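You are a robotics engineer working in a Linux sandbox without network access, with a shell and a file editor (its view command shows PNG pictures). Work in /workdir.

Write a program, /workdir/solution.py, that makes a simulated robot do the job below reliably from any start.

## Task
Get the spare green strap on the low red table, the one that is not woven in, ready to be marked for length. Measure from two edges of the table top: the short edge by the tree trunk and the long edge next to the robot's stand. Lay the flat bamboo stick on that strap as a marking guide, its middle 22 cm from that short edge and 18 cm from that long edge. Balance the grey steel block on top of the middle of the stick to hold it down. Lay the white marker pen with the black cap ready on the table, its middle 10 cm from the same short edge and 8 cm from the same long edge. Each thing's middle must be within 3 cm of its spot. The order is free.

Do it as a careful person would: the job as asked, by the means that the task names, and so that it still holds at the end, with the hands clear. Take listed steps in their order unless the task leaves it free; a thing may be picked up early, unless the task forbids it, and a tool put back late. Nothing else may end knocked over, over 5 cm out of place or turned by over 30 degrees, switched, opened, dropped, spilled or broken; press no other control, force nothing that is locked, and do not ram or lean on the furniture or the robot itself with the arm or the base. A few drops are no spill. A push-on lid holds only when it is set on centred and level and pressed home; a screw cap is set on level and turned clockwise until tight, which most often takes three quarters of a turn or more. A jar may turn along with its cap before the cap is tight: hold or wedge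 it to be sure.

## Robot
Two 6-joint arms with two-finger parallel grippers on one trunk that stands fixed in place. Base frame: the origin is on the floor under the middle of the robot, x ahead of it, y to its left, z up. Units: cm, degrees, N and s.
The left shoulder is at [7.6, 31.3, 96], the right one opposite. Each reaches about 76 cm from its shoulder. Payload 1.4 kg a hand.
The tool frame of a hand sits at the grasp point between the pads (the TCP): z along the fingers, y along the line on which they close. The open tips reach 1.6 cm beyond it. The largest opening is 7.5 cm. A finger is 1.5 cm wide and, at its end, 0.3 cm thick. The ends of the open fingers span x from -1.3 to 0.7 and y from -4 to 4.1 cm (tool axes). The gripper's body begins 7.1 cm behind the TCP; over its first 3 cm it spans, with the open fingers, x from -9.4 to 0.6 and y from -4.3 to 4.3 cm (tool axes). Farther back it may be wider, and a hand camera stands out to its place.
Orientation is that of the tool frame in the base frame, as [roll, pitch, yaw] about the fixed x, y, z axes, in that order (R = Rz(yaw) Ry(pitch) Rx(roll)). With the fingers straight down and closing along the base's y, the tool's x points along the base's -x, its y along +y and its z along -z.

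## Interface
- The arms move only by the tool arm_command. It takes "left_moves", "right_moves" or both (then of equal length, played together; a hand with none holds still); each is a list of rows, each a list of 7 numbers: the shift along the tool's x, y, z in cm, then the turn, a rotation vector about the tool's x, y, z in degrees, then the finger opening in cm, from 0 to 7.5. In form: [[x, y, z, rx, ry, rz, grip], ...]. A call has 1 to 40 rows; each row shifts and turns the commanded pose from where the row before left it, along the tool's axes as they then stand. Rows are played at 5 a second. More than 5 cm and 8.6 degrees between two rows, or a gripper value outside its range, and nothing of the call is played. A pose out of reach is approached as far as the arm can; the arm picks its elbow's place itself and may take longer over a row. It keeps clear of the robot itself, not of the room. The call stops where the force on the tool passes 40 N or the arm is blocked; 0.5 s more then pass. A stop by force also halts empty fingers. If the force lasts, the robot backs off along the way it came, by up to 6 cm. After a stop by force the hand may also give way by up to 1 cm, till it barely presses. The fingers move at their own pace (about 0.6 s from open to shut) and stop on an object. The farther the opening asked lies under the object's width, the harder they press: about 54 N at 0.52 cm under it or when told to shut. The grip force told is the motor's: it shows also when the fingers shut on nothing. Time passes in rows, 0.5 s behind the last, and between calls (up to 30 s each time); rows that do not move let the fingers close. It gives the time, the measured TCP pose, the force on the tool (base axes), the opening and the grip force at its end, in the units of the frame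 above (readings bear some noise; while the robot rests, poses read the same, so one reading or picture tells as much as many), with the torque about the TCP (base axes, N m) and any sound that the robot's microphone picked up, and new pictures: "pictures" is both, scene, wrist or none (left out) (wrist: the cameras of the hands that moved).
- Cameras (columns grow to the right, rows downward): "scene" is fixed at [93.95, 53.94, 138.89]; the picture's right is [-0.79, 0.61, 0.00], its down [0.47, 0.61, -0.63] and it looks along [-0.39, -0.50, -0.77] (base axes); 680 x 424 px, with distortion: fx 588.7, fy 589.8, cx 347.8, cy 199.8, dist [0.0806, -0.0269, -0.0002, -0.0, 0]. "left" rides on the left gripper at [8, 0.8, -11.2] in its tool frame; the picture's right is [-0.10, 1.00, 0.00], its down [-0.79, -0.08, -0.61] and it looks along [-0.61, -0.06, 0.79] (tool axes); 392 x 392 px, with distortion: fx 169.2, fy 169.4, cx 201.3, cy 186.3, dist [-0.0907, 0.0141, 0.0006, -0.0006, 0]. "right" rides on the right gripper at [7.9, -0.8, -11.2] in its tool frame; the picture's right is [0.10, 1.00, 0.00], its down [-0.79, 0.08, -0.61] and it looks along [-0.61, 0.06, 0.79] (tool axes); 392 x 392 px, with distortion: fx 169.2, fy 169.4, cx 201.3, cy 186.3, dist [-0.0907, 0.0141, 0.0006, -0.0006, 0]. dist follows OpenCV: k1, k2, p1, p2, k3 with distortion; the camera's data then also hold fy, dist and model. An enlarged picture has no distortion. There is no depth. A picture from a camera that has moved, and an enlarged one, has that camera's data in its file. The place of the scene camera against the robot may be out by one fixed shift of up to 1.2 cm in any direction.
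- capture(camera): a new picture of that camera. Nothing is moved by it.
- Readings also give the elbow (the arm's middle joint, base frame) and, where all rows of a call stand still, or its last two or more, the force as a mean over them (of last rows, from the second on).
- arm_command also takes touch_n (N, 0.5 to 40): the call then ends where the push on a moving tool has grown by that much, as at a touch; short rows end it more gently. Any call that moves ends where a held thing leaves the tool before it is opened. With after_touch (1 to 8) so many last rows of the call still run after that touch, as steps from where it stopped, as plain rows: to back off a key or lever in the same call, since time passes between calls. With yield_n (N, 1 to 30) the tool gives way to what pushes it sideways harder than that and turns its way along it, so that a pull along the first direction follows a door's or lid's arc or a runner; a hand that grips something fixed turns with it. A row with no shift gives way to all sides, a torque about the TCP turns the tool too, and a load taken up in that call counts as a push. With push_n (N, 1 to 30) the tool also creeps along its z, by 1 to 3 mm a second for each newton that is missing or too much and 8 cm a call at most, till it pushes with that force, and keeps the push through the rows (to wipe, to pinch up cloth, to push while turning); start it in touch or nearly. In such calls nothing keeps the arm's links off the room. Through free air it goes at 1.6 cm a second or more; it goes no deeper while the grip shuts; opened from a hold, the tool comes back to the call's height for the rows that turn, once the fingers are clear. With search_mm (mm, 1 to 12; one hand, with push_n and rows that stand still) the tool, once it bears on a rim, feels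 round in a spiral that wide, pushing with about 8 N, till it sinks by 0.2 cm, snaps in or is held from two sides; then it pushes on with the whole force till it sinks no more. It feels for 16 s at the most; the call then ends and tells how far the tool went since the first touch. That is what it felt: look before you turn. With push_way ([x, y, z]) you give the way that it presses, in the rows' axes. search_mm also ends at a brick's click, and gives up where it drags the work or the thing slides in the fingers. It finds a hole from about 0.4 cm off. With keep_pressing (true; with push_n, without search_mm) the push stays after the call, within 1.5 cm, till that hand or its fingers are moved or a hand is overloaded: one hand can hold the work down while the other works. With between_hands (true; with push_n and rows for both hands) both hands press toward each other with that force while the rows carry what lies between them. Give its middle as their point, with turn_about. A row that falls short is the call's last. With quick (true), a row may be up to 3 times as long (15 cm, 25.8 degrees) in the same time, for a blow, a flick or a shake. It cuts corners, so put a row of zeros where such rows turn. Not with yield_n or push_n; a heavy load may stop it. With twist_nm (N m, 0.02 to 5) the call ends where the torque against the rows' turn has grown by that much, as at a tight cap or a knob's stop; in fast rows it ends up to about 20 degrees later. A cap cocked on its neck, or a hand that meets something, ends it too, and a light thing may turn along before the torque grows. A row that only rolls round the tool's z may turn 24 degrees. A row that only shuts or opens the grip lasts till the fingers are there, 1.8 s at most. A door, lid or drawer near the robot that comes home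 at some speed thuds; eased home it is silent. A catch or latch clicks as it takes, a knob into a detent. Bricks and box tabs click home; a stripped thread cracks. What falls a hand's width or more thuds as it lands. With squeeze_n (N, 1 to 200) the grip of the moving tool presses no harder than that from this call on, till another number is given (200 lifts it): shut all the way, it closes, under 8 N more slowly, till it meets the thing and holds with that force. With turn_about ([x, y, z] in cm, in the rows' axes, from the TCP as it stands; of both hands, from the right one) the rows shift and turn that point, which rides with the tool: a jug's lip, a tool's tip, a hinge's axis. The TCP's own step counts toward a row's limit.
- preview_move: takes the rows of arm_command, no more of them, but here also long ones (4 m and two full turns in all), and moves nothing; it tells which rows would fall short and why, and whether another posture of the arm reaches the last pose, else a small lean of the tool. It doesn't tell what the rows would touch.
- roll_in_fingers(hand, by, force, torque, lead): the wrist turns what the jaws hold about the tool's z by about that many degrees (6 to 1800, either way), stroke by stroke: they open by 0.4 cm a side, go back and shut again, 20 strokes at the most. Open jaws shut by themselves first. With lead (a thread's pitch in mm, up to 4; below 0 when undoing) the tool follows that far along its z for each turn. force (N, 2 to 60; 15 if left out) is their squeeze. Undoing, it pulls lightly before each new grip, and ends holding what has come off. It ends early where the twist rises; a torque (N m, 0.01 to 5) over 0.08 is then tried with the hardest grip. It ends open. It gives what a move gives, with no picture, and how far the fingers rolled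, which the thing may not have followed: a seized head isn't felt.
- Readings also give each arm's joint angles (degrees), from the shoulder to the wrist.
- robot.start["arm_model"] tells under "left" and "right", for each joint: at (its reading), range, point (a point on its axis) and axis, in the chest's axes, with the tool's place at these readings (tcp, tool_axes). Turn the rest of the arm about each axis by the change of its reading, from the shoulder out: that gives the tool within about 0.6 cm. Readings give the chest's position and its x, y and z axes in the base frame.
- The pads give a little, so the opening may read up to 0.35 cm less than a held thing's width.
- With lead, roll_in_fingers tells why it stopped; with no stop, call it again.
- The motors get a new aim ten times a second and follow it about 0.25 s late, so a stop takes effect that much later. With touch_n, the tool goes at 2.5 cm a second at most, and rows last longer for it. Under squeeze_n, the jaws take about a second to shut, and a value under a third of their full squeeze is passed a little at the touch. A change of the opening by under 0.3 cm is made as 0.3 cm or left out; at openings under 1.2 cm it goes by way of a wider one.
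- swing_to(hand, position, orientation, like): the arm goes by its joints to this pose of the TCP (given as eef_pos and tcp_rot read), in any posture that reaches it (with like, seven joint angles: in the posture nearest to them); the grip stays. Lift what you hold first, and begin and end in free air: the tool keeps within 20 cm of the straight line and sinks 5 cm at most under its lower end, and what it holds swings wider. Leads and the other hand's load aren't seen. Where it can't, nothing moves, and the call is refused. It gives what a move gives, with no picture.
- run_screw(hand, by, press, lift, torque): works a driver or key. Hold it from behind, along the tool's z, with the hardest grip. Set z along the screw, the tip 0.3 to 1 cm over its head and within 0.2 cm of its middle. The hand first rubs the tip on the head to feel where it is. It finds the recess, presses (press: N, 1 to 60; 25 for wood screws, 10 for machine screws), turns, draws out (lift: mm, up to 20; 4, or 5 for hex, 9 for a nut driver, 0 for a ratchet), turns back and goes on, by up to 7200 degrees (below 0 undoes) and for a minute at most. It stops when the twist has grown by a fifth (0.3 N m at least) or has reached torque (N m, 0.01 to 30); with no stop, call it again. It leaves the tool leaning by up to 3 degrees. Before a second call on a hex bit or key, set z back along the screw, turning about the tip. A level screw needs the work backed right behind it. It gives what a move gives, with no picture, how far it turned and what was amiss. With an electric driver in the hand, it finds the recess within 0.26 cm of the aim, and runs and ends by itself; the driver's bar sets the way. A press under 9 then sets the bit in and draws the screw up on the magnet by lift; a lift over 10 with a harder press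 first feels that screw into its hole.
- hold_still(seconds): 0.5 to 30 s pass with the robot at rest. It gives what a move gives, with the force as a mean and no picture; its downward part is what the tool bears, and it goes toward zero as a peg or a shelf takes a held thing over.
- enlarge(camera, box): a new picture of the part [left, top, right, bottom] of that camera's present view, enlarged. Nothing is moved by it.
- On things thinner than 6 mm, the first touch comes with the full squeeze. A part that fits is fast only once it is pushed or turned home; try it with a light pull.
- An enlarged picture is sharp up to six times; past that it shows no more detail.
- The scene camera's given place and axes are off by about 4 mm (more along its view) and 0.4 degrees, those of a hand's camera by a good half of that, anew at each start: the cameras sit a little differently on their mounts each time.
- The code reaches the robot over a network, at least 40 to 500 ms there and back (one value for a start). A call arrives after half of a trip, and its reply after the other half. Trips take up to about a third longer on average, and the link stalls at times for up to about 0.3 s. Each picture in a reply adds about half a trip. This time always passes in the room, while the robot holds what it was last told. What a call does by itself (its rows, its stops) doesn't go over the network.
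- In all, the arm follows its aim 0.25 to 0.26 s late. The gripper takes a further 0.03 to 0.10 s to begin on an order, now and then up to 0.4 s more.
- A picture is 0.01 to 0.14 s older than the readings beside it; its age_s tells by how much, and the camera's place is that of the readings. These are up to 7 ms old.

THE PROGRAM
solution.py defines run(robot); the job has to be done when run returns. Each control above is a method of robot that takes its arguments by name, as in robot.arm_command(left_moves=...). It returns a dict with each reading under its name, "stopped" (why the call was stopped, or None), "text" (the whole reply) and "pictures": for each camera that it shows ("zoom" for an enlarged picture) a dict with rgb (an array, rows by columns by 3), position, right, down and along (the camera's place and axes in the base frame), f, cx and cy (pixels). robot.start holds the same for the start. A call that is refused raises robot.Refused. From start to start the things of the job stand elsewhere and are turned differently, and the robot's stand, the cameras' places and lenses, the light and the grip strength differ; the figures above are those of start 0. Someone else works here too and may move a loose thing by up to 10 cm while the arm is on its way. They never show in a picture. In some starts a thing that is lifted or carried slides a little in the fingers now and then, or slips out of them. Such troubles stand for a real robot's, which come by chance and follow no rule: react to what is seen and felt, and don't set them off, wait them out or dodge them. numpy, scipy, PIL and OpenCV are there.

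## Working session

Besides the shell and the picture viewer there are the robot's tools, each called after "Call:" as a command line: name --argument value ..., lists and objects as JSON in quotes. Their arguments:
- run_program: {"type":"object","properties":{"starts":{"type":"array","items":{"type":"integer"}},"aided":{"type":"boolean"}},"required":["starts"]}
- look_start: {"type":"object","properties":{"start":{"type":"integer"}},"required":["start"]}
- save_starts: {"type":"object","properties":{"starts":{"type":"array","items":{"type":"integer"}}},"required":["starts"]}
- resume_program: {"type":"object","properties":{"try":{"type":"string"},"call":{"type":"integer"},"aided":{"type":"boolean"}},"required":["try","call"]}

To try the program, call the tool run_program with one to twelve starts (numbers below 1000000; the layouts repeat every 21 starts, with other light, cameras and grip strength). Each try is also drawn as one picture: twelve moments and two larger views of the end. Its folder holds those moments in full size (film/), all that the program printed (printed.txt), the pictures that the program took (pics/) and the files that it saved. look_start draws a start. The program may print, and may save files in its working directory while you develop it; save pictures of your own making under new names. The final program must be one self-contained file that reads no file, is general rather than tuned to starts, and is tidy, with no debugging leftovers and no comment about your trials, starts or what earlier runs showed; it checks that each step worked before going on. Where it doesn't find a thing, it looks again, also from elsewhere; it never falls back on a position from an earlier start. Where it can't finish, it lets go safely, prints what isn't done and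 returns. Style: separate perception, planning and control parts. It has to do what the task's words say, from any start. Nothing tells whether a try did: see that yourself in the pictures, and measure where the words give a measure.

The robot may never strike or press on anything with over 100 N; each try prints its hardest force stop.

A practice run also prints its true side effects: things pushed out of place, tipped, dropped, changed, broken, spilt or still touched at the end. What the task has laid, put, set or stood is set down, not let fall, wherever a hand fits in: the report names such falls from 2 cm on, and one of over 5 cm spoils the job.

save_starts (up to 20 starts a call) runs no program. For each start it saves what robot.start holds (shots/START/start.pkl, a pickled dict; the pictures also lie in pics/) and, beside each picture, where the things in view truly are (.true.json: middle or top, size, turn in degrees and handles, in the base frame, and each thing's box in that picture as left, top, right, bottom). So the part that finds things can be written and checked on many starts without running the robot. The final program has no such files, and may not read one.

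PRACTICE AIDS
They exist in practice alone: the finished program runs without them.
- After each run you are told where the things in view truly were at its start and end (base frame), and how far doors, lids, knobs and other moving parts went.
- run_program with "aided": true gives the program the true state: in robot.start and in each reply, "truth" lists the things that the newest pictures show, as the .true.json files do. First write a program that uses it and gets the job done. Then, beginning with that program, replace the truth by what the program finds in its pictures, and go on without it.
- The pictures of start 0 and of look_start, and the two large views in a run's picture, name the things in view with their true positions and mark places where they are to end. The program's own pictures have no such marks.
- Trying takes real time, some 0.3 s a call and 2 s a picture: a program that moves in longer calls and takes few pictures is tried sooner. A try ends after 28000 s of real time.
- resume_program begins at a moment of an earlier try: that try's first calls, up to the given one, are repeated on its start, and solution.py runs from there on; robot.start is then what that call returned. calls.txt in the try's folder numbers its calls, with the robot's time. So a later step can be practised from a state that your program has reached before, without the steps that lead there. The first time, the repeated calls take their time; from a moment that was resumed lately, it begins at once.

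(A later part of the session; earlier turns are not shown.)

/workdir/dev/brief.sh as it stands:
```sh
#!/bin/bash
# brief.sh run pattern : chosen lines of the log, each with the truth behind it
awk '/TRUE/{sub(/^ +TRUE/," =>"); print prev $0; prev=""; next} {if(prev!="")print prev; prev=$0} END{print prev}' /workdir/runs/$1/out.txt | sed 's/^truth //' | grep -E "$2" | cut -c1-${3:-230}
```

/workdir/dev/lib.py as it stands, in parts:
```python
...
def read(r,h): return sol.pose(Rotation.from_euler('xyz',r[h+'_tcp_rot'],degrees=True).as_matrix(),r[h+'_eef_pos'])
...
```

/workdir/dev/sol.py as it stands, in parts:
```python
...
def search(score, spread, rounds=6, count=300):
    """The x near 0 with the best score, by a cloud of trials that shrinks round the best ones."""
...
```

```bash
cd /workdir/dev; cat p2_view.py p3_hand.py p4_things.py
```

```text
# ------------------------------------------------------------------ perception

def ramp(value, low, high):
    return np.clip((value - low) / (high - low), 0, 1)


def colour_classes(rgb):
    """For each pixel, how much it looks like the red top, a green strap, bamboo, white or black."""
    image = cv2.GaussianBlur(rgb.astype(np.float32), (0, 0), 0.6)
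    r, g, b = cv2.split(image)
    level = r + g + 20
    redness = (r - g - 1.5 * np.maximum(g - b, 0)) / level
    nearby = cv2.blur(cv2.dilate(cv2.blur(redness, (3, 3)), np.ones((11, 11), np.uint8)), (11, 11))
    red = ramp(redness / np.maximum(nearby, 0.25), 0.2, 0.7)
    green = ramp((g - r) / level, 0.05, 0.16)
    yellow = ramp((np.minimum(r, g) - b) / level, 0.045, 0.095) * ramp(r - g, -8, 4) * (1 - red)
    grey = np.clip(1 - red - green - yellow, 0, 1)
    table_level = np.median(r[redness > 0.25]) if np.any(redness > 0.25) else 150.0
    light = g / table_level
    return {"red": red, "green": green, "yellow": yellow, "grey": grey,
            "white": grey * ramp(light, 0.45, 0.8), "black": ramp(r / table_level, 0.7, 0.45) * (1 - green) * ramp(redness, 0.4, 0.2)}


def sample(image, pixels):
    return ndimage.map_coordinates(image, [pixels[..., 1], pixels[..., 0]], order=1, mode="nearest")


class View:
    """A picture with its camera's pose, its colour classes and the part that nothing hides."""

    def __init__(self, picture):
        self.rgb = picture["rgb"]
        self.focal = np.array([picture["f"], picture.get("fy", picture["f"])])
        self.centre = np.array([picture["cx"], picture["cy"]])
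        self.lens = np.array(picture.get("dist", np.zeros(5)), float)
        self.pose = camera_pose(picture)
        self.colour = colour_classes(self.rgb)
        self.clear = np.zeros(self.rgb.shape[:2], np.uint8)
        self.clear[2:-2, 2:-2] = 1

    @property
    def eye(self):
        return self.pose[:3, 3]

    def project(self, points, camera=None):
        camera = self.pose if camera is None else camera
        local = (points - camera[:3, 3]) @ camera[:3, :3]
        flat = local[..., :2] / np.maximum(local[..., 2:], 1e-3)
        flat = flat / np.maximum(np.linalg.norm(flat, axis=-1, keepdims=True) / 2.5, 1)
        x, y = flat[..., 0], flat[..., 1]
        k1, k2, p1, p2, k3 = self.lens
        r2 = x * x + y * y
        gain = 1 + r2 * (k1 + r2 * (k2 + r2 * k3))
        bent = np.stack([x * gain + 2 * p1 * x * y + p2 * (r2 + 2 * x * x),
                         y * gain + 2 * p2 * x * y + p1 * (r2 + 2 * y * y)], axis=-1)
        return bent * self.focal + self.centre

    def cast(self, pixels, z):
        """Where the rays through these pixels meet the level z."""
        bent = ((np.asarray(pixels, float) - self.centre) / self.focal).reshape(-1, 1, 2)
        flat = cv2.undistortPoints(bent, np.eye(3), self.lens).reshape(-1, 2)
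        rays = at_height(flat, 1.0) @ self.pose[:3, :3].T
        return self.eye + rays * ((z - self.eye[2]) / np.minimum(rays[:, 2:], -1e-3))

    def shows(self, pixels):
        rows = np.clip(np.rint(pixels[..., 1]).astype(int), 0, self.clear.shape[0] - 1)
        columns = np.clip(np.rint(pixels[..., 0]).astype(int), 0, self.clear.shape[1] - 1)
        return self.clear[rows, columns] > 0

    def outline(self, corners):
        """The mask of a convex body."""
        mask = np.zeros_like(self.clear)
        pairs = corners[:, None, None] + (corners[None, :, None] - corners[:, None, None]) * np.linspace(0, 1, 5)[:, None]
        points = pairs.reshape(-1, 3)
        points = points[(points - self.eye) @ self.pose[:3, 2] > 0.5]
        if len(points) > 2:
            cv2.fillConvexPoly(mask, cv2.convexHull(np.rint(self.project(points)).astype(np.int32)), 1)
        return mask

    def masked(self, keep):
        view = copy(self)
        view.clear = self.clear * keep
        return view

    def without(self, bodies):
        """The view less these convex bodies and a little round them."""
        covered = sum((self.outline(corners) for corners in bodies), np.zeros_like(self.clear))
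        return self.masked(cv2.dilate(covered, np.ones((7, 7), np.uint8)) == 0)

    def over_table(self):
        """The view less all that has the floor or the room behind it."""
        pixels = np.indices(self.clear.shape)[::-1].reshape(2, -1).T
        return self.masked(inside_table(self.cast(pixels, 0.0)).reshape(self.clear.shape) > 0.3)


def camera_pose(picture):
    axes = np.array([picture["right"], picture["down"], picture["along"]], float).T
    return pose(Rotation.from_matrix(axes).as_matrix(), picture["position"])


@dataclass
class Edges:
    """Points on edges, each with the edge's run and the way from its inner to its outer side."""
    points: np.ndarray
    run: np.ndarray
    outward: np.ndarray

    def __add__(self, other):
        return Edges(*(np.vstack(pair) for pair in zip(vars(self).values(), vars(other).values())))

    def __getitem__(self, which):
        return Edges(*(part[which] for part in vars(self).values()))

    def moved(self, matrix):
        return Edges(apply(matrix, self.points), self.run @ matrix[:3, :3].T, self.outward @ matrix[:3, :3].T)

    @staticmethod
    def level(points, outward):
        outward = at_height(outward, 0.0)
        return Edges(np.asarray(points, float), np.cross([0, 0, 1.0], outward), outward)


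def find_edges(view, field, edges, camera, reach, swell):
    """Look across each expected edge, by up to reach cm, for where the field falls outward.

    Gives the pixels found, the edges' normals in the picture, the pixels per cm and the trust in each."""
    pixels = view.project(edges.points, camera)
    run = view.project(edges.points + 0.1 * edges.run, camera) - pixels
    normal = run[:, ::-1] * [1, -1] / (np.linalg.norm(run, axis=1, keepdims=True) + 1e-9)
    scale = 10 * np.sum((view.project(edges.points + 0.1 * edges.outward, camera) - pixels) * normal, axis=1)
    normal, scale = normal * np.sign(scale)[:, None], np.abs(scale)
    pixels = pixels + swell * normal
    span = np.clip(reach * scale, 2, 30)
    share = np.linspace(-1, 1, 25)
    line = pixels[:, None] + (span[:, None] * share)[..., None] * normal[:, None]
    step = normal[:, None] * np.clip(0.12 * scale, 1.2, 3)[:, None, None]
    fall = (sample(field, line - step) - sample(field, line + step)) * view.shows(line - step) * view.shows(line + step)
    best = np.argmax(fall * (1 - 0.4 * share ** 2), axis=1)
    strength = fall[np.arange(len(best)), best]
    apart = np.abs(share - share[best][:, None]) * span[:, None]
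    weight = np.maximum(fall - 0.6 * strength[:, None], 0) * (apart < 2.5 * np.linalg.norm(step, axis=-1)) + 1e-9
    offset = span * (weight @ share) / weight.sum(axis=1)
    trust = ramp(strength, 0.2, 0.5) * view.shows(pixels) * (scale > 0.7)
    return pixels + offset[:, None] * normal, normal, scale, trust


def fit_edges(view, field, model, start, spread, reaches, slack=0.1):
    """Fit model(x) -> (edges, camera pose) to a picture, x being drawn to 0 within spread.

    Blur makes all edges seem to lie a little in or out; that swell is fitted along with x.
    Gives x and the share of the edges in view that were found where the model has them."""
    x, spread = np.r_[start, 0.0], np.r_[spread, 1.0]
    for reach in reaches:
        edges, camera = model(x[:-1])
        found, normal, scale, trust = find_edges(view, field, edges, camera, reach, x[-1])
        noise = np.hypot(0.5, max(slack, 0.3 * reach) * scale)

        def misfit(values):
            moved, moved_camera = model(values[:-1])
            return (np.sum((view.project(moved.points, moved_camera) - found) * normal, axis=1) + values[-1]) / noise

        error = misfit(x)
        slope = np.stack([(misfit(x + 0.01 * unit) - error) / 0.01 for unit in np.eye(len(x))], axis=1)
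        change = np.zeros(len(x))
        for softness in (12, 6, 3, 2, 2):
            weight = 0.25 * trust / (1 + (error + slope @ change) ** 2 / softness) ** 2
            change = -np.linalg.solve(slope.T * weight @ slope + np.diag(spread ** -2.0),
                                      slope.T @ (weight * error) + x / spread ** 2)
        x = x + change
    in_view = view.shows(view.project(edges.points, camera)) & (scale > 0.7)
    matched = trust * (np.abs(error + slope @ change) < 2)
    return x[:-1], matched.sum() / max(in_view.sum(), 12)


def search(score, spread, rounds=6, count=300):
    """The x near 0 with the best score, by a cloud of trials that shrinks round the best ones."""
    random = np.random.default_rng(0)
    best = np.zeros((1, len(spread)))
    for stage in range(rounds):
        parents = best[random.integers(len(best), size=count * (3 if stage == 0 else 1))]
        trials = np.vstack([best, parents + random.normal(size=parents.shape) * spread * 0.62 ** stage])
        best = trials[np.argsort([-score(x) for x in trials])[:max(24 - 4 * stage, 4)]]
    return best[0]


def table_edges(eye):
    """The table's outline as seen from a point: the top's far edges, the skirt's foot on the near sides."""
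    half = TOP / 2 - CORNER_RADIUS
    core, outward = [], []
    for quarter in range(4):
        out, ahead = direction(90 * quarter), direction(90 * quarter + 90)
        reach = np.abs(ahead) @ half
        for along in np.linspace(-reach, reach, int(reach * 1.5)):
            core.append(out * half + ahead * along)
            outward.append(out)
        for angle in (18, 36, 54, 72):
            core.append((out + ahead) * half)
            outward.append(direction(90 * quarter + angle))
    core, outward = np.array(core), np.array(outward)
    facing = np.sum((eye[:2] - core) * outward, axis=1) > CORNER_RADIUS
    return Edges.level(at_height(core + outward * CORNER_RADIUS, np.where(facing, -SKIRT_DEPTH, -0.2)), outward)


def edge_contrast(view, red, edges, camera, step):
    inner = view.project(edges.points - step * edges.outward, camera)
    outer = view.project(edges.points + step * edges.outward, camera)
    seen = view.shows(inner) & view.shows(outer)
    return np.sum((sample(red, inner) - sample(red, outer)) * seen) / (seen.sum() + 0.15 * len(seen))


def find_table(picture):
    """The table's frame in the base frame, from a picture of the scene camera, and how well it fits."""
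    view = View(picture)
    red = view.colour["red"]
    solid = cv2.morphologyEx((red > 0.5).astype(np.uint8), cv2.MORPH_CLOSE, np.ones((19, 19), np.uint8))
    solid = cv2.morphologyEx(solid, cv2.MORPH_OPEN, cv2.getStructuringElement(cv2.MORPH_ELLIPSE, (41, 41)))
    count, labels, stats, _ = cv2.connectedComponentsWithStats(solid)
    if count < 2:
        return None, 0.0
    pixels = np.argwhere(labels == 1 + np.argmax(stats[1:, cv2.CC_STAT_AREA]))[::15, ::-1]
    shadow = cv2.convexHull(view.cast(pixels, 0.0)[:, :2].astype(np.float32))
    corners = cv2.boxPoints(cv2.minAreaRect(shadow))
    middle = at_height(corners.mean(axis=0), 0.0)
    middle = view.eye + (middle - view.eye) * np.sqrt(np.prod(TOP + 1) / cv2.contourArea(shadow))
    ray = (middle - view.eye) / np.linalg.norm(middle - view.eye)
    side = bearing(middle) + wrap(bearing(corners[1] - corners[0]) - bearing(middle), 90)
    soft = cv2.GaussianBlur(red, (0, 0), 2)

    def frame(x):
        return pose(turn([0, 0, side + x[3]]), middle + np.r_[x[:2], 0] + x[2] * ray)

    def model(x):
        return edges, np.linalg.inv(frame(x)) @ view.pose

    def score(x):
        return sum(edge_contrast(view, soft, *model(x), step) for step in (1.0, 3.0))

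    edges = table_edges(apply(np.linalg.inv(frame(np.zeros(4))), view.eye))
    x = search(score, np.array([3.0, 3.0, 6.0, 6.0]))
    edges = table_edges(model(x)[1][:3, 3])
    x, quality = fit_edges(view, red, model, x, np.full(4, 30.0), (1.5, 1.0, 0.7, 0.5), slack=0.2)
    return frame(x), quality


def hand_parts(opening):
    """The two fingers and the gripper's body, each as the corners of a convex solid in the tool's frame."""
    inner = opening / 2
    fingers = [np.vstack([box_corners((-0.9, 0.4), side * np.array([inner, inner + 0.3]), (1.6,)),
                          box_corners((-5.8, -0.2), side * np.array([inner - 0.3, inner + 3.6]), (-6.6,))])
               for side in (-1, 1)]
    return fingers + [box_corners((-9.4, 0.8), (-6.5, 6.5), (-7.1, -16.0))]


def settle_view(view, landmarks, pivot, spread):
    """A hand camera's pose corrected so that the table's edges and landmarks fall in place, and how well they do."""
    guess, red = view.pose, view.colour["red"]
    landmarks = table_edges(view.eye) + landmarks if landmarks else table_edges(view.eye)
    landmarks = landmarks[(landmarks.points - view.eye) @ guess[:3, 2] > 3.0]
    few = landmarks[::max(len(landmarks.points) // 250, 1)]
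    soft = cv2.GaussianBlur(red, (0, 0), 1.5)

    def model(x):
        return landmarks, nudged(guess, x, pivot)

    def score(x):
        camera = nudged(guess, x, pivot)
        return sum(edge_contrast(view, soft, few, camera, step) for step in (0.6, 2.0)) - 0.01 * np.sum((x / spread) ** 2)

    trials = [fit_edges(view, red, model, x, spread, (1.2, 0.9, 0.7, 0.5, 0.4), slack=0.12)
              for x in (np.zeros(6), search(score, spread))]
    x, quality = max(trials, key=lambda trial: trial[1])
    return nudged(guess, x, pivot), quality


class Plan:
    """A raster over the table top, for pictures redrawn as seen from straight above."""
    CELL = 0.2
    xs, ys = (np.arange(-half, half, 0.2) for half in TOP / 2 + 4)
    xy = np.stack(np.meshgrid(xs, ys, indexing="ij"), axis=-1)

    @classmethod
    def draw(cls, view, names, z):
        """The named colour classes at level z, and how well the view shows each cell."""
        points = at_height(cls.xy, z)
        pixels = view.project(points).astype(np.float32)
        ray = view.eye - points
        weight = view.shows(pixels) * view.focal[0] * ray[..., 2] / np.sum(ray ** 2, axis=-1)
        return [cv2.remap(view.colour[name], pixels, None, cv2.INTER_LINEAR) for name in names], weight.astype(np.float32) ** 2

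    @classmethod
    def merge(cls, views, names, z):
        drawn = [cls.draw(view, names, z) for view in views]
        total = sum(weight for _, weight in drawn)
        return [sum(layers[k] * weight for layers, weight in drawn) / (total + 1e-6) for k in range(len(names))], total > 1.0

    @classmethod
    def at(cls, layer, xy):
        return sample(layer, (np.asarray(xy)[..., ::-1] - [cls.ys[0], cls.xs[0]]) / cls.CELL)

# How each thing looks from above: (colour class, from, to along its length).
LOOKS = {"stick": [("yellow", -9.0, 9.0)], "block": [("grey", -6.0, 6.0)],
         "pen": [("white", -5.7, 1.8), ("black", 2.3, 6.6)]}
LEAST_MATCH = {"stick": 0.42, "block": 0.64, "pen": 0.45}
LEAST_FIT = 0.45


def match_thing(views, name, foot=0.0):
    """The place on the table that shows most of the thing, and how much it looks like it (1 at best)."""
    length, width, height = SIZE[name]
    parts = LOOKS[name]
    layers, seen = Plan.merge(views, [part[0] for part in parts], foot + (height if name == "block" else 0.7 * height))
    layers = [layer[::2, ::2] * seen[::2, ::2] for layer in layers]
    seen, xy = seen[::2, ::2].astype(np.float32), Plan.xy[::2, ::2]
    steps = np.arange(-28, 29) * 2 * Plan.CELL
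    window = np.stack(np.meshgrid(steps, steps, indexing="ij"), axis=-1)

    def spread(layer, region):
        return cv2.filter2D(layer, -1, (region / region.sum()).astype(np.float32), borderType=cv2.BORDER_CONSTANT)

    def mean(layer, region, least):
        return spread(layer, region) / np.maximum(spread(seen, region), least)

    matches = []
    for yaw in np.arange(0, 360 if name == "pen" else 180, 5.0):
        shape = Thing(name, np.zeros(2), yaw)
        along, outside = shape.local(window)[..., 0], shape.distance(window)
        body, ring = ramp(outside, 0.0, -0.4), ramp(np.abs(outside - 1.0), 0.7, 0.3)
        scores = [mean(layer, body * (along >= start) * (along <= end), 0.3 if name == "stick" else 0.6)
                  - 0.8 * mean(layer, ring * (along > start - 1.6) * (along < end + 1.6), 0.3)
                  for layer, (_, start, end) in zip(layers, parts)]
        score = np.where(inside_table(xy) > 1.0, (np.min(scores, axis=0) + np.mean(scores, axis=0)) / 2, -1)
        merit = score * (1 + 0.4 * spread(seen, body))
        cell = np.unravel_index(np.argmax(merit), merit.shape)
        matches.append((merit[cell], Thing(name, xy[cell], yaw, foot), float(score[cell])))
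    return max(matches, key=lambda match: match[0])[1:]


def thing_edges(thing, eye):
    """The edges of a thing that stand out when seen from a point, in the thing's own frame."""
    length, width, height = SIZE[thing.name]
    eye = apply(np.linalg.inv(thing.frame), eye)
    xs = np.linspace(-1, 1, 36) * (length / 2 - 0.4)
    half = np.interp(np.abs(xs), (7.0, 9.0), (0.98, 0.62)) if thing.name == "stick" else np.full(len(xs), width / 2)
    points, outward = [], []
    for side in (-1, 1):
        ys, z = side * half, 0.0 if thing.name == "stick" and side * eye[1] > width / 2 else height
        if thing.name == "pen":
            toward = np.arctan2(eye[1], eye[2] - height / 2)
            ys, z = ys * np.cos(toward), (1 - side * np.sin(toward)) * height / 2
        points += [[x, y, z] for x, y in zip(xs, ys)]
        outward += [[0, side]] * len(xs)
        z = 0.0 if side * eye[0] > length / 2 and thing.name != "block" else height
        points += [[side * length / 2, y, z] for y in np.linspace(-1, 1, 10) * (1.5 if thing.name == "block" else 0.3)]
        outward += [[side, 0]] * 10
    return Edges.level(points, np.array(outward, float))


def fit_thing(view, thing, yaw_spread=6.0, foot_spread=0.01):
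    """The thing's place made exact from its edges, and the share of them that fit."""
    colour = view.colour
    field = {"stick": colour["yellow"], "block": 0.6 * colour["grey"] + 0.4 * colour["white"],
             "pen": np.maximum(colour["grey"], colour["black"])}[thing.name]
    edges = thing_edges(thing, view.eye)

    def shifted(x):
        return Thing(thing.name, thing.xy + x[:2], thing.yaw + x[2], thing.foot + x[3])

    x, quality = fit_edges(view, field, lambda x: (edges.moved(shifted(x).frame), view.pose), np.zeros(4),
                           np.array([1.5, 1.5, yaw_spread, foot_spread]), (1.2, 1.0, 0.8, 0.6, 0.4, 0.3), slack=0.08)
    return shifted(x), quality


def find_thing(views, name, foot=0.0):
    """The thing, wherever it lies on the table, measured in the view that shows it best; None if not seen."""
    rough, score = match_thing(views, name, foot)
    trace("match", rough, score)
    if score < LEAST_MATCH[name]:
        return None
    return measure_thing(views, rough)[0]


def measure_thing(views, rough, yaw_spread=6.0):
    """The fit of a roughly known thing in the view that shows it best, with its quality."""
    def merit(view, quality):
        shown = view.shows(view.project(at_height(rough.rim(), rough.top))).mean()
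        return quality * (shown + 0.3) / np.sum((view.eye[:2] - rough.xy) ** 2 + view.eye[2] ** 2 / 2)

    fits = [fit_thing(view, rough, yaw_spread) for view in views]
    return fits[np.argmax([merit(view, quality) for view, (_, quality) in zip(views, fits)])]


def find_again(view, thing):
    """The thing in a close view, or None if it is not about where it was."""
    fits = [fit_thing(view, thing)]
    rough, score = match_thing([view], thing.name, thing.foot)
    if score > LEAST_MATCH[thing.name]:
        fits.append(fit_thing(view, rough))
    found, quality = max(fits, key=lambda fit: fit[1])
    trace("again", score, *fits)
    stayed = np.linalg.norm(found.xy - thing.xy) < 2.5 and abs(wrap(found.yaw - thing.yaw, 180)) < 12
    return found if quality > LEAST_FIT and stayed else None


def find_strap(views):
    """The green strap that passes the stick's spot, straightened over a stick's length; None if not seen."""
    (green,), seen = Plan.merge(views, ["green"], SIZE["strap"][2])
    seen = seen.astype(np.float32)
    alongs, offsets = np.arange(-16.0, 16.0, 0.5)[:, None, None], np.arange(-7.0, 7.01, 0.1)
    ridge = np.interp(np.abs(np.arange(-15, 16) * 0.1), (0.5, 1.0), (1.0, -1.0))

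    def trial(yaw, bow):
        xy = STICK_SPOT + alongs * direction(yaw) + (offsets[:, None] + bow * alongs ** 2) * direction(yaw + 90)
        shown = Plan.at(seen, xy)
        profile = np.sum(Plan.at(green, xy) * shown, axis=0) / np.maximum(shown.sum(axis=0), 20)
        score = np.convolve(profile, ridge, "valid") / ridge[ridge > 0].sum()
        return score.max(), yaw, offsets[15 + np.argmax(score)] + 25 * bow

    _, rough, _ = max(trial(yaw, 0.0) for yaw in np.arange(-90.0, 90.0, 2.0))
    score, yaw, offset = max(trial(rough + more, bow) for more in np.arange(-5, 5.1, 0.5) for bow in np.arange(-5, 6) * 0.001)
    trace("strap", score, yaw, offset)
    return Thing("strap", STICK_SPOT + offset * direction(yaw + 90), yaw) if score > 0.25 else None


def strap_edges(red, usable):
    """The straps' edges on the table top, as landmarks for the hand cameras."""
    red = cv2.GaussianBlur(red, (0, 0), 1.0)
    rise = np.stack(np.gradient(red, Plan.CELL), axis=-1)
    steep = np.linalg.norm(rise, axis=-1)
    cells = np.argwhere(usable & (np.abs(red - 0.5) < 0.15) & (steep > 0.7))
    cells = tuple(cells[np.unique(cells // 4, axis=0, return_index=True)[1]].T)
    outward = -rise[cells] / steep[cells][:, None]
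    return Edges.level(at_height(Plan.xy[cells] + outward * ((red[cells] - 0.5) / steep[cells])[:, None], 0.1), outward)


@dataclass
class Layout:
    """All that lies on the table: the loose things, the spare strap, a raster of all straps and their edges."""
    stick: Thing
    block: Thing
    pen: Thing
    strap: Thing
    straps: np.ndarray
    landmarks: Edges

    def others(self, name=None):
        return [thing for thing in (self.stick, self.block, self.pen) if thing.name != name]


def lies_on(thing, below):
    along, across = np.abs(below.local(thing.xy))
    return along < SIZE[below.name][0] / 2 and across < SIZE[below.name][1] / 2 + 0.5


def read_layout(views, earlier):
    """The layout that the views show, or else the name of what they do not show."""
    block = find_thing(views, "block")
    if block is None:
        return "block"
    bare = [view.without([block.corners(0.2), replace(block, foot=0.8).corners(0.2)]) for view in views]
    stick = None
    if earlier and lies_on(block, earlier.stick):
        stick, quality = measure_thing(bare, earlier.stick, yaw_spread=1.5)
        trace("under", stick, quality)
        stick = stick if quality > LEAST_FIT else None
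    stick = stick or find_thing(bare, "stick")
    pen = find_thing(bare, "pen")
    if stick is None or pen is None:
        return "pen" if stick else "stick"
    bare = [view.without([stick.corners(0.2), pen.corners(0.2)]) for view in bare]
    strap = find_strap(bare)
    if strap is None:
        return "spare strap"
    stick = replace(stick, foot=strap.top if lies_on(stick, strap) else 0.0)
    if lies_on(block, stick):
        block = measure_thing(views, replace(block, foot=stick.top))[0]
    (red,), seen = Plan.merge(bare, ["red"], strap.top)
    usable = ndimage.binary_erosion(seen, iterations=4) & (inside_table(Plan.xy) > 1.5)
    return Layout(stick, block, pen, strap, (1 - red) * usable, strap_edges(red, usable))
```

```bash
cd /workdir/dev; diff p7_job.bak p7_job.py | head -150; grep -n "def line_up" -A14 p6_arm.bak; grep -n "def unload" -A10 p6_arm.bak; ls /workdir/runs
```

```text
12,16c12,13
< RELEASE_OPENING = {"stick": 5.4, "block": WIDE_OPEN, "pen": 5.0}
< # How far over its goal a thing is led before the arm relaxes: the block then sinks by itself,
< # the pen is to touch so that it does not roll, and the fingertips are to stay off the strap.
< RELEASE_HEIGHT = {"stick": 0.25, "block": 0.3, "pen": -0.3}
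< MOST_MOVES, FUSSY_MOVES = 18, 8
---
> CARRY_SPEED = {"stick": 2.0, "block": 1.4, "pen": 2.0}
> MOST_MOVES, FUSSY_MOVES = 20, 10
27a25
>         self.close_views, self.failed = [], []
41a40
>                 trace("interrupted", reason)
61c60
<         views, found = [], "table"
---
>         views, self.close_views, found = self.close_views, [], "table"
74c73
<         planner = Planner(self.table, self.layout.straps)
---
>         planner = Planner(self.table, self.layout.straps, {hand: arm.error for hand, arm in self.arms.items()}, self.failed)
93a93,95
>         except Interrupted:
>             self.failed.append(move)
>             raise
95c97
<             self.let_go(arm, move.thing.name)
---
>             self.let_go(arm)
99c101
<         return arm.look(self.layout.landmarks, things)[0]
---
>         return arm.look(self.layout.landmarks, things)
107c109,110
<             thing = find_again(self.look(arm), thing)
---
>             view, located = self.look(arm)
>             thing = find_again(view, thing)
108a112
>                 self.close_views = [view] if located else []
112c116,121
<         arm.approach(stance - 0.2 * (name == "stick") * UP)
---
>         if name == "stick":
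>             arm.feel_down(stance, slack=1.0)
>             trace("truth", "touched", arm.stance[2] - stance[2])
>             arm.back_off(stance, 0.12)
>         else:
>             arm.approach(stance)
114c123
<         if arm.stance[2] > stance[2] + 0.9:
---
>         if arm.stance[2] > stance[2] + 1.1:
116,117c125
<         arm.grip(0.0, rest=6, squeeze_n=SQUEEZE[name])
<         if not self.holds(arm, name):
---
>         if not arm.pinch(SQUEEZE[name], HELD_WIDTH[name], WEIGHT[name]):
122c130
<         arm.bear(WEIGHT[name])
---
>         arm.shift(np.zeros(6), speed=1.2)
125,129d132
<     @staticmethod
<     def holds(arm, name):
<         least, most = HELD_WIDTH[name]
<         return arm.opening == 0.0 and least < arm.width < most
< 
137,139c140
<             arm.go(stance, speed=2.0)
<             if not self.holds(arm, name):
<                 raise Interrupted(f"the {name} slipped out of the fingers")
---
>             arm.go(stance, speed=CARRY_SPEED[name])
141,142c142,143
<         for height in (1.6, 0.8):
<             view = self.look(arm)
---
>         for height in (1.9, 1.0):
>             view = self.look(arm)[0]
153c154
<                 elif height > 1:
---
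>                 elif height > 1.5:
157,165c158,159
<         arm.line_up(stance + 0.8 * UP, slack=0.15 if goal.foot > 0.05 else 0.6)
<         trace("truth", "over", self.load.at(arm.stance), goal)
<         self.set_down(arm, stance)
<         return True
< 
<     def set_down(self, arm, stance):
<         arm.approach(stance + RELEASE_HEIGHT[self.load.thing.name] * UP, speed=0.7)
<         arm.bear(0.0)
<         trace("truth", "down", self.load.at(arm.stance))
---
>         arm.feel_down(stance, slack=0.15 if goal.foot > 0.05 else 0.6)
>         trace("truth", "down", self.load.at(arm.stance), goal)
166a161,163
>         arm.release(1.7)
>         trace("truth", "opened")
>         return True
168,169c165,167
<     def let_go(self, arm, name):
<         """Set down what is still held, open the fingers and rise."""
---
>     def let_go(self, arm):
>         """Set down what is still held, right where it is, open the fingers and rise."""
>         load, self.load = self.load, None
171,172c169,170
<             if self.load and self.holds(arm, name):
<                 self.set_down(arm, arm.stance - self.load.at(arm.stance).foot * UP)
---
>             if load and arm.held_width:
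>                 arm.feel_down(arm.stance - load.at(arm.stance).foot * UP, slack=1.0)
174,177c172,173
<             self.load = None
<             arm.write_off_load()
<             arm.grip(max(RELEASE_OPENING[name], arm.opening))
<             trace("truth", "opened")
---
>             if arm.opening == 0.0:
>                 arm.release(0.7)
117:    def line_up(self, stance, slack):
118-        """Approach the stance till the tool is within slack of it across the heading."""
119-        for _ in range(4):
120-            if abs((stance - self.stance)[:2] @ direction(stance[3] + 90)) < slack:
121-                return
122-            self.approach(stance)
123-
124-    def grip(self, opening, rest=4, **options):
125-        self.send([self.aim], opening, rest=rest, **options)
126-
127-    def bear(self, weight):
128-        """Take up a weight, or hand it over to what lies below, without moving the tool."""
129-        self.weight = weight
130-        self.send([self.aim], speed=1.2)
131-
003_start1
004_start1
005_start1
006_start14
006_start29
006_start3
007_start2
008_start0
008_start2
009_start1
009_start13
009_start14
009_start4
010_start13
010_start14
010_start25
```

```bash
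cd /workdir/dev; grep -n "^move" ../runs/010_start13/out.txt | cut -c1-200; awk '/^move/{c++} c==1' ../runs/010_start13/out.txt | cut -c1-170 | sed -n 1,60p
```

```text
11:move right block(-9.96,13.12 y92.1 f0.00) h92 o0.0 t20 l0 -> block(-4.00,0.00 y30.0 f0.00) h30 o0.0 t20 l0 cost 4.3
64:move right stick(-14.02,28.72 y1.8 f0.00) h2 o-4.5 t35 l0 -> stick(-3.98,9.45 y21.0 f0.10) h21 o-4.5 t35 l0 cost 1.4
136:move right block(-6.71,-1.13 y30.4 f-0.00) h30 o0.0 t20 l0 -> block(-4.26,9.20 y20.2 f0.80) h20 o0.0 t20 l0 cost 0.0
191:move right pen(0.70,-22.80 y91.9 f-0.00) h-88 o0.0 t20 l7 -> pen(-14.00,21.50 y60.0 f0.00) h60 o0.0 t20 l0 cost 0.8
250:move left pen(-13.05,19.63 y238.8 f-0.00) h-121 o0.0 t20 l0 -> pen(-14.00,21.50 y60.0 f0.00) h60 o0.0 t20 l0 cost 0.2
move right block(-9.96,13.12 y92.1 f0.00) h92 o0.0 t20 l0 -> block(-4.00,0.00 y30.0 f0.00) h30 o0.0 t20 l0 cost 4.3
  send l [-27.43  48.22  23.92   0.24   9.4    0.08] lag [-0.13 -0.05 -0.21  0.24 -0.6   0.08] w7.49 F[ 2. -0. -0.]
  send r [-9.68 12.73  8.27 91.64 19.7  -0.4 ] lag [ 0.26 -0.15  0.5  -0.47 -0.3  -0.4 ] w7.49 F[-4. -4.  5.]
  look#3 r q0.87 err [ 0.75 -0.69  1.26 -0.13 -3.66  2.26]
again 0.98 [block(-10.02,13.03 y91.3 f0.00) 1.00] [block(-10.02,13.03 y91.3 f0.00) 1.00]
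  send r [-9.64 13.23  6.31 91.58 21.07 -0.1 ] lag [ 0.64  0.29  0.83 -0.16  0.77 -0.5 ] w7.01 F[1. 0. 1.]
  look#4 r q0.92 err [ 1.13 -0.79  1.19  0.18 -3.18  2.53]
again 0.99 [block(-9.93,13.02 y91.5 f0.00) 0.89] [block(-9.93,13.03 y91.5 f0.00) 0.89]
  send r [-10.34  12.59   2.94  91.76  19.73   0.6 ] lag [0.22 0.09 0.59 0.06 0.5  0.1 ] w7.01 F[-3. -4.  3.]
  send r [-9.91 12.8   2.19 91.74 19.85 -0.14] lag [ 0.23  0.11  0.5   0.26  0.35 -0.04] w7.01 F[-5. -3.  4.]
truth before grip block(-9.93,13.02 y91.5 f0.00)
      TRUE s(-14.0,28.9 y182 f-0.05 t0) b(-9.8,13.4 y92 f0.05 t0) p(1.4,-23.2 y92 f-0.00 t0) strap(-30.6,2.2 18.4,18.9)
  send r [-10.    12.82   2.17  91.77  19.64   0.13] lag [0.14 0.12 0.48 0.29 0.14 0.23] w4.00 F[3. 1. 0.]
  send r [-9.84 12.86  2.52 91.51 19.75 -0.23] lag [ 0.3   0.17  0.83  0.03  0.25 -0.14] w4.00 F[-3. -3. -4.]
truth gripped block(-9.85,13.07 y91.5 f0.35)
      TRUE s(-14.0,28.9 y182 f-0.05 t0) b(-9.7,13.4 y92 f0.05 t0) p(1.4,-23.2 y92 f-0.00 t0) strap(-30.6,2.2 18.5,18.9)
  send r [-9.35 12.93  4.3  91.49 20.16 -0.68] lag [ 0.19 -0.1  -0.7  -0.04  0.16 -0.32] w4.00 F[-6. -4. -7.]
  send r [-9.8  12.7   4.43 91.48 19.74 -0.05] lag [ 0.05 -0.17 -0.74 -0.02  0.1  -0.18] w4.00 F[ -1.   1. -12.]
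  send r [-8.91  9.89  4.59 77.16 19.15 -0.43] lag [-0.49  0.27 -0.58  1.03 -0.49 -0.53] w4.00 F[  4.   3. -14.]
  send r [-7.43  6.91  4.53 61.39 19.05 -0.62] lag [-0.42  0.53 -0.64  0.64 -0.59 -0.68] w4.00 F[  4.   2. -14.]
  send r [-6.12  3.61  4.54 46.39 18.95 -0.62] lag [-0.53  0.47 -0.63  1.02 -0.69 -0.65] w4.00 F[ -0.  -0. -12.]
  send r [-4.7   0.39  4.5  30.81 19.16 -0.8 ] lag [-0.52  0.49 -0.67  0.81 -0.48 -0.8 ] w4.00 F[  5.   2. -16.]
  look#5 r q0.89 err [ 0.83  0.5   0.36  0.51 -4.85 -1.9 ]
truth held block(-4.58,1.50 y31.1 f1.44) 0.88 block(-4.82,1.78 y31.1 f1.50)
      TRUE s(-14.0,28.9 y182 f-0.05 t0) b(-4.6,1.3 y31 f1.95 t5) p(1.4,-23.2 y92 f-0.00 t0) strap(-30.6,2.2 18.5,18.9)
  send r [-4.18 -0.13  3.94 28.72 19.56  0.11] lag [-0.34  0.15 -0.8  -0.48 -0.56 -0.69] w4.00 F[  5.   2. -14.]
  look#6 r q0.89 err [ 0.46  0.63  0.32  0.19 -4.77 -1.97]
truth held block(-4.33,-0.26 y28.4 f1.83) 0.74 block(-4.20,-0.22 y28.4 f1.73)
      TRUE s(-14.0,28.9 y182 f-0.05 t0) b(-3.9,-0.2 y28 f2.15 t1) p(1.4,-23.2 y92 f-0.00 t0) strap(-30.6,2.2 18.5,18.9)
  send r [-3.76  0.2   4.3  30.17 20.97  0.91] lag [ 0.25  0.16  0.33 -0.31  0.77  0.22] w4.00 F[-4. -2. -6.]
  send r [-3.88  0.16  4.25 30.42 20.45  0.02] lag [0.71 0.12 0.58 0.12 1.57 0.24] w4.00 F[-2. -1. -8.]
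  send r [-4.23  0.28  4.1  30.33 19.84 -0.33] lag [ 0.82  0.22  0.73  0.45  1.78 -0.09] w4.00 F[-2. -0. -7.]
  send r [-4.26  0.33  4.08 29.76 19.85 -0.06] lag [ 0.91  0.36  1.01  0.21  1.98 -0.15] w4.00 F[-0. -0. -8.]
  send r [-6.76 -0.68  2.11 29.48 15.45  0.47] lag [-2.5  -1.01 -1.97 -0.28 -4.4   0.53] w4.00 F[-3. -1. -6.]
truth down block(-6.42,-0.87 y29.5 f-0.05) block(-4.00,0.00 y30.0 f0.00)
      TRUE s(-14.0,28.9 y182 f-0.05 t0) b(-6.1,-1.0 y30 f0.65 t3) p(1.4,-23.2 y92 f-0.00 t0) strap(-30.6,2.2 18.5,18.9)
  send r [-5.59 -0.24  2.8  29.66 17.75  0.16] lag [-1.33 -0.57 -1.28 -0.09 -2.1   0.22] w7.39 F[-1. -0. -2.]
truth opened
      TRUE s(-14.0,28.9 y-178 f-0.05 t0) b(-6.2,-0.9 y30 f-0.05 t0) p(1.4,-23.2 y92 f-0.00 t0) strap(-30.6,2.2 18.5,18.9)
  send r [-4.46  0.12  5.42 29.6  19.24 -0.14] lag [-0.2  -0.22 -0.66 -0.16 -0.6  -0.08] w7.39 F[ 3.  1. -3.]
  send r [-4.32  0.14 14.54 29.6  19.45 -0.15] lag [-0.06 -0.19 -0.54 -0.15 -0.4  -0.09] w7.39 F[ 5.  2. -4.]
truth risen
      TRUE s(-14.0,28.9 y-178 f-0.05 t0) b(-6.2,-0.9 y30 f-0.05 t0) p(1.4,-23.2 y92 f-0.00 t0) strap(-30.6,2.2 18.5,18.9)
  send r [-14.89 -14.73  22.7    0.66   9.84   0.26] lag [ 0.11  0.27 -0.3   0.66 -0.16  0.26] w7.39 F[ 5.  0. -3.]
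  send l [-14.97  19.27  23.32  -0.11  10.2   -0.32] lag [ 0.03  0.27  0.32 -0.11  0.2  -0.32] w7.49 F[-6.  5.  1.]
  look#7 l q0.89 err [ 0.19  0.56  2.39  1.02  1.51 -1.12]
  look#8 r q0.89 err [ 0.22  1.32  0.59  0.6  -3.64 -2.12]
match block(-6.40,-1.10 y30.0 f0.00) 0.98
match stick(-14.00,28.50 y0.0 f0.00) 0.71
match pen(0.40,-23.10 y95.0 f0.00) 0.84
strap 0.70 21.00 -0.05
[67s] layout stick(-14.02,28.72 y1.8 f0.00) block(-6.61,-1.02 y30.4 f-0.00) pen(0.82,-22.84 y91.6 f-0.00) strap(-3.98,9.45 y21.0 f0.00) ['stick', 'block', 'pen']
      TRUE s(-14.0,28.9 y-178 f-0.05 t0) b(-6.2,-0.9 y30 f-0.05 t0) p(1.4,-23.2 y92 f-0.00 t0) strap(-30.6,2.2 18.5,18.9)
```

```bash
cd /workdir/dev; for r in 008_start0 008_start2 009_start1 009_start4 009_start13 009_start14 010_start13 010_start14 010_start25; do echo == $r; ./brief.sh $r '^(down|over|opened)' 400 | grep -A1 -E '^(down|over) block' | grep -v '^--' | sed -E 's/ p\([^)]*\)//; s/ strap\(.*//' | cut -c1-190; done
```

```text
== 008_start0
over block(-15.97,20.03 y-90.1 f0.88) block(-16.00,20.00 y90.0 f0.00) => s(8.3,26.1 y-178 f-0.05 t0) b(-15.8,20.3 y90 f0.85 t1)
down block(-16.22,20.18 y-90.0 f-0.20) => s(8.3,26.1 y-178 f-0.05 t0) b(-15.9,20.5 y90 f0.05 t1)
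opened => s(8.3,26.1 y-178 f-0.05 t0) b(-15.9,20.5 y90 f-0.05 t0)
over block(-3.90,10.21 y16.3 f1.66) block(-4.35,10.22 y16.3 f0.80) => s(-4.1,10.3 y-163 f0.15 t0) b(-2.6,10.2 y16 f1.55 t4)
down block(-4.81,10.21 y16.6 f0.57) => s(-4.3,10.2 y-164 f0.05 t1) b(-3.3,10.2 y16 f0.75 t1)
opened => s(-4.3,10.3 y-164 f0.05 t1) b(-3.3,10.2 y16 f0.75 t0)
== 008_start2
over block(-3.19,10.18 y20.1 f1.49) block(-3.54,9.90 y20.1 f0.80) => s(-3.4,10.3 y-160 f0.15 t0) b(-1.8,10.8 y19 f1.15 t2)
down block(-3.76,9.95 y20.1 f0.93) => s(-3.8,10.1 y-160 f0.05 t1) b(-2.2,10.7 y18 f0.75 t1)
opened => s(-3.8,10.1 y-160 f0.05 t0) b(-2.2,10.6 y18 f0.75 t0)
== 009_start1
over block(-15.88,17.91 y-90.0 f0.97) block(-16.00,18.00 y90.0 f0.00) => s(10.0,26.8 y182 f-0.05 t0) b(-15.8,18.1 y90 f1.15 t0)
down block(-16.41,18.21 y-90.2 f-0.19) => s(10.0,26.8 y182 f-0.05 t0) b(-16.3,18.3 y90 f0.05 t0)
opened => s(10.0,26.8 y182 f-0.05 t0) b(-16.3,18.3 y90 f-0.05 t0)
over block(-4.29,10.33 y21.4 f1.58) block(-4.25,10.39 y21.4 f0.80) => s(-3.9,10.3 y-159 f0.15 t0) b(-3.6,10.3 y21 f1.15 t2)
down block(-4.38,10.40 y21.7 f0.96) => s(-4.0,10.3 y-159 f0.05 t1) b(-3.5,10.4 y21 f0.75 t1)
opened => s(-4.0,10.3 y-159 f0.05 t1) b(-3.5,10.4 y21 f0.75 t1)
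== 009_start4
over block(-3.21,9.28 y22.3 f2.51) block(-3.92,9.02 y22.4 f0.80) => s(-4.0,9.5 y-157 f0.15 t0) b(-2.9,9.8 y21 f2.35 t2)
down block(-4.46,8.77 y23.2 f0.60) => s(-3.9,9.6 y-157 f0.05 t1) b(-3.9,9.2 y22 f0.75 t1)
opened => s(-3.9,9.5 y-157 f0.25 t15) b(-3.4,7.8 y24 f0.45 t15)
over block(-4.21,8.98 y20.8 f2.06) block(-3.99,9.01 y20.9 f0.80) => s(-3.4,9.8 y-158 f0.15 t0) b(-3.4,9.8 y19 f2.35 t1)
down block(-4.64,8.84 y21.0 f0.10) => s(-3.4,9.8 y-158 f0.05 t0) b(-3.6,9.6 y20 f0.75 t0)
opened => s(-3.4,9.8 y-158 f0.05 t1) b(-3.7,9.7 y20 f0.75 t1)
== 009_start13
over block(-3.77,-0.01 y15.6 f1.46) block(-4.00,0.00 y15.0 f0.00) => s(-14.0,28.9 y182 f-0.05 t0) b(-3.6,0.3 y15 f1.95 t1)
down block(-5.14,-0.54 y15.4 f-0.60) => s(-14.0,28.9 y182 f-0.05 t0) b(-4.9,-0.4 y15 f0.15 t2)
opened => s(-14.0,28.9 y182 f-0.05 t0) b(-4.8,-0.4 y15 f-0.05 t0)
over block(-5.32,9.58 y21.9 f1.50) block(-4.96,9.57 y21.9 f0.80) => s(-4.9,9.8 y-158 f0.05 t2) b(-5.0,9.9 y21 f1.05 t0)
down block(-4.98,9.76 y21.7 f0.80) => s(-4.8,9.9 y-158 f0.05 t1) b(-4.7,10.2 y21 f0.75 t1)
opened => s(-4.8,9.9 y-158 f0.05 t2) b(-4.7,10.3 y22 f0.75 t3)
over block(-1.85,-0.41 y29.9 f1.18) block(-2.00,0.00 y30.0 f0.00) => s(-4.9,10.5 y-156 f-0.05 t0) b(-0.7,-0.4 y29 f0.65 t0)
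down block(-1.55,-0.11 y29.4 f0.12) => s(-4.9,10.5 y-156 f-0.05 t0) b(-0.2,-0.1 y29 f0.05 t0)
opened => s(-4.9,10.5 y-156 f-0.05 t0) b(-0.2,-0.1 y29 f0.05 t0)
over block(-3.97,8.88 y28.4 f2.00) block(-4.13,8.67 y28.5 f0.80) => s(-3.8,8.8 y-151 f0.15 t0) b(-3.3,9.3 y28 f2.05 t2)
down block(-4.66,8.55 y28.7 f0.34) => s(-3.8,8.8 y-151 f0.05 t1) b(-4.0,9.1 y28 f0.75 t0)
opened => s(-3.9,8.8 y-151 f0.05 t5) b(-4.1,9.2 y28 f0.75 t6)
== 009_start14
over block(-14.28,20.22 y59.9 f0.36) block(-14.00,20.00 y60.0 f0.00) => s(7.2,26.7 y182 f-0.05 t0) b(-13.8,20.7 y-120 f0.15 t2)
down block(-13.94,19.90 y60.1 f0.17) => s(7.2,26.7 y182 f-0.05 t0) b(-13.3,20.5 y-120 f0.05 t1)
opened => s(7.2,26.7 y182 f-0.05 t0) b(-13.3,20.5 y-120 f-0.05 t0)
down block(-10.57,11.54 y33.1 f-0.11) => s(-4.6,9.1 y-161 f0.05 t0) b(-9.8,12.4 y-146 f0.05 t0)
opened => s(-3.8,7.8 y-150 f0.05 t0) b(-9.8,12.4 y-146 f-0.05 t0)
over block(-2.56,8.55 y29.1 f1.70) block(-2.76,8.48 y28.9 f0.80) => s(-2.8,8.7 y-151 f0.15 t0) b(-2.4,9.0 y-151 f1.75 t0)
down block(-2.95,8.44 y28.9 f0.49) => s(-2.5,8.9 y-150 f0.05 t0) b(-2.5,8.8 y-152 f0.75 t0)
opened => s(-2.6,9.0 y-150 f0.05 t0) b(-2.5,8.9 y-152 f0.75 t0)
== 010_start13
down block(-6.42,-0.87 y29.5 f-0.05) block(-4.00,0.00 y30.0 f0.00) => s(-14.0,28.9 y182 f-0.05 t0) b(-6.1,-1.0 y30 f0.65 t3)
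opened => s(-14.0,28.9 y-178 f-0.05 t0) b(-6.2,-0.9 y30 f-0.05 t0)
down block(-4.53,9.23 y20.1 f0.97) block(-4.58,9.30 y20.2 f0.80) => s(-4.2,9.6 y-160 f0.05 t0) b(-4.0,9.9 y20 f0.75 t0)
opened => s(-4.2,9.6 y-160 f0.05 t0) b(-4.0,9.9 y20 f0.75 t0)
== 010_start14
down block(-13.75,17.83 y60.2 f0.31) block(-14.00,18.00 y60.0 f0.00) => s(7.2,26.7 y182 f-0.05 t0) b(-13.2,18.6 y-120 f0.05 t1)
opened => s(7.2,26.7 y182 f-0.05 t0) b(-13.2,18.6 y-120 f-0.05 t0)
down block(-3.15,8.62 y26.0 f1.17) block(-3.32,8.54 y25.9 f0.80) => s(-3.2,8.5 y-153 f0.05 t0) b(-2.2,8.5 y-155 f0.95 t2)
opened => s(-3.2,8.6 y-154 f0.05 t0) b(-2.3,8.5 y-155 f0.75 t0)
== 010_start25
down block(-3.61,9.88 y25.8 f0.74) block(-3.55,9.82 y25.6 f0.80) => s(-3.6,10.1 y26 f0.05 t0) b(-2.7,10.2 y25 f0.75 t0)
opened => s(-3.6,10.1 y26 f0.05 t0) b(-2.7,10.1 y25 f0.75 t0)
```

```bash
cd /workdir/dev; cat > t_lat.py <<'E'
import re,sys,numpy as np
T=r'(\w+)\((-?[\d.]+),(-?[\d.]+) y(-?[\d.]+) f(-?[\d.]+)'
def things(l): return [(m[0],np.array([float(m[1]),float(m[2])]),float(m[3]),float(m[4])) for m in re.findall(T,l)]
for run in sys.argv[1:]:
    L=open(f'/workdir/runs/{run}/out.txt').read().split('\n'); hand=''
    for i,l in enumerate(L):
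        if l.startswith('move'): hand=l[5]; tilt=re.search(r' t(\d+)',l)[1]
        if l.startswith('truth held block') and L[i+2].startswith('support'):
            held,exp=things(l); tr={t[0]:t for t in things(L[i+1])}; sup=things(L[i+2])[0]
            y=np.radians(sup[2]); a=np.array([np.cos(y),np.sin(y)]); n=np.array([-a[1],a[0]]); R=np.array([a,n])
            t=R@(tr['b'][1]-tr['s'][1])
            print(run,hand,'t'+tilt,'err exp',np.round(R@(exp[1]-sup[1])-t,2),'held',np.round(R@(held[1]-sup[1])-t,2),'q',l.split(') ')[1][:4],L[i+2].split(') ')[1],'foot exp/held',round(exp[3]-tr['b'][3]-.05,2),round(held[3]-tr['b'][3]-.05,2),'sup',np.round(R@(sup[1]-tr['s'][1]),2), 'tilt',re.search(r'b\([^)]* t(\d+)',L[i+1])[1])
E
python t_lat.py 008_start0 008_start2 009_start1 009_start4 009_start13 009_start14 010_start13 010_start14 010_start25
```

```text
008_start0 r t30 err exp [-0.32  0.16] held [-0.93 -0.22] q 0.61 1.00 stick(-4.27,9.94 y16.6 f0.10) foot exp/held 0.04 0.04 sup [-0.26 -0.03] tilt 4
008_start0 r t30 err exp [-1.   -0.21] held [-0.94  0.07] q 0.79 1.00 stick(-4.34,10.20 y16.4 f0.10) foot exp/held -0.0 -0.0 sup [-0.26 -0.01] tilt 4
008_start2 r t30 err exp [-0.62  0.38] held [-1.09 -0.19] q 0.63 1.00 stick(-3.55,9.92 y20.1 f0.10) foot exp/held 0.27 0.27 sup [-0.26 -0.25] tilt 1
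008_start2 r t30 err exp [-1.09 -0.2 ] held [-1.2  -0.16] q 0.61 1.00 stick(-3.56,9.97 y20.1 f0.10) foot exp/held 0.31 0.31 sup [-0.27 -0.33] tilt 2
009_start1 r t20 err exp [-0.36  0.04] held [-0.7  -0.26] q 0.73 1.00 foot exp/held 0.28 0.25 sup [-0.16  0.04] tilt 3
009_start1 r t20 err exp [-0.36 -0.26] held [-0.71 -0.22] q 0.72 1.00 foot exp/held 0.38 0.33 sup [-0.29  0.21] tilt 2
009_start4 r t30 err exp [-0.31  0.33] held [-0.03  0.06] q 0.88 1.00 foot exp/held 0.24 -0.21 sup [-0.25 -0.26] tilt 4
009_start4 r t30 err exp [-0.14  0.02] held [-0.01  0.04] q 0.83 1.00 foot exp/held 0.14 -0.28 sup [-0.11 -0.47] tilt 3
009_start4 r t30 err exp [-0.09  0.4 ] held [-0.08  0.17] q 0.88 1.00 foot exp/held -0.41 -0.37 sup [-0.56 -0.71] tilt 2
009_start4 r t30 err exp [-0.34  0.2 ] held [-0.07  0.23] q 0.92 1.00 foot exp/held -0.59 -0.38 sup [-0.83 -0.53] tilt 2
009_start13 r t20 err exp [-0.18  0.41] held [-0.58 -0.06] q 0.75 0.99 foot exp/held 0.28 0.14 sup [-0.3  -0.24] tilt 1
009_start13 r t20 err exp [-0.16 -0.16] held [-0.4  -0.05] q 0.91 1.00 foot exp/held 0.46 0.14 sup [-0.14 -0.19] tilt 1
009_start13 r t25 err exp [-0.21  0.34] held [-0.53 -0.09] q 0.78 0.99 foot exp/held -0.03 0.08 sup [-0.09 -0.02] tilt 2
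009_start13 r t25 err exp [-0.24 -0.02] held [-0.75 -0.1 ] q 0.74 1.00 foot exp/held -0.0 0.18 sup [-0.35  0.04] tilt 2
009_start14 r t40 err exp [-0.13  0.16] held [-1.09 -0.3 ] q 0.81 1.00 foot exp/held -0.12 0.02 sup [-0.3  -0.15] tilt 0
009_start14 r t40 err exp [-0.34 -0.21] held [-0.71 -0.05] q 0.84 1.00 foot exp/held -0.17 -0.14 sup [-0.07 -0.21] tilt 1
010_start13 r t20 err exp [-0.19  0.4 ] held [-0.54 -0.1 ] q 0.73 1.00 foot exp/held 0.03 0.13 sup [-0.49 -0.13] tilt 3
010_start13 r t20 err exp [-0.32 -0.16] held [-0.48 -0.08] q 0.76 1.00 foot exp/held 0.09 0.11 sup [-0.46 -0.15] tilt 1
010_start14 r t30 err exp [-0.39  0.11] held [-0.34  0.04] q 0.84 1.00 foot exp/held 0.03 -0.14 sup [-0.16  0.08] tilt 2
010_start14 r t30 err exp [-0.38  0.05] held [-0.12  0.03] q 0.85 0.96 foot exp/held 0.03 -0.18 sup [-0.18  0.13] tilt 1
010_start25 r t30 err exp [-0.41  0.28] held [-0.08  0.07] q 0.96 0.79 foot exp/held 0.14 -0.19 sup [-0.19 -0.36] tilt 3
010_start25 r t30 err exp [-0.56  0.03] held [-0.28  0.04] q 1.01 1.00 foot exp/held 0.25 -0.08 sup [-0.26 -0.19] tilt 1
```

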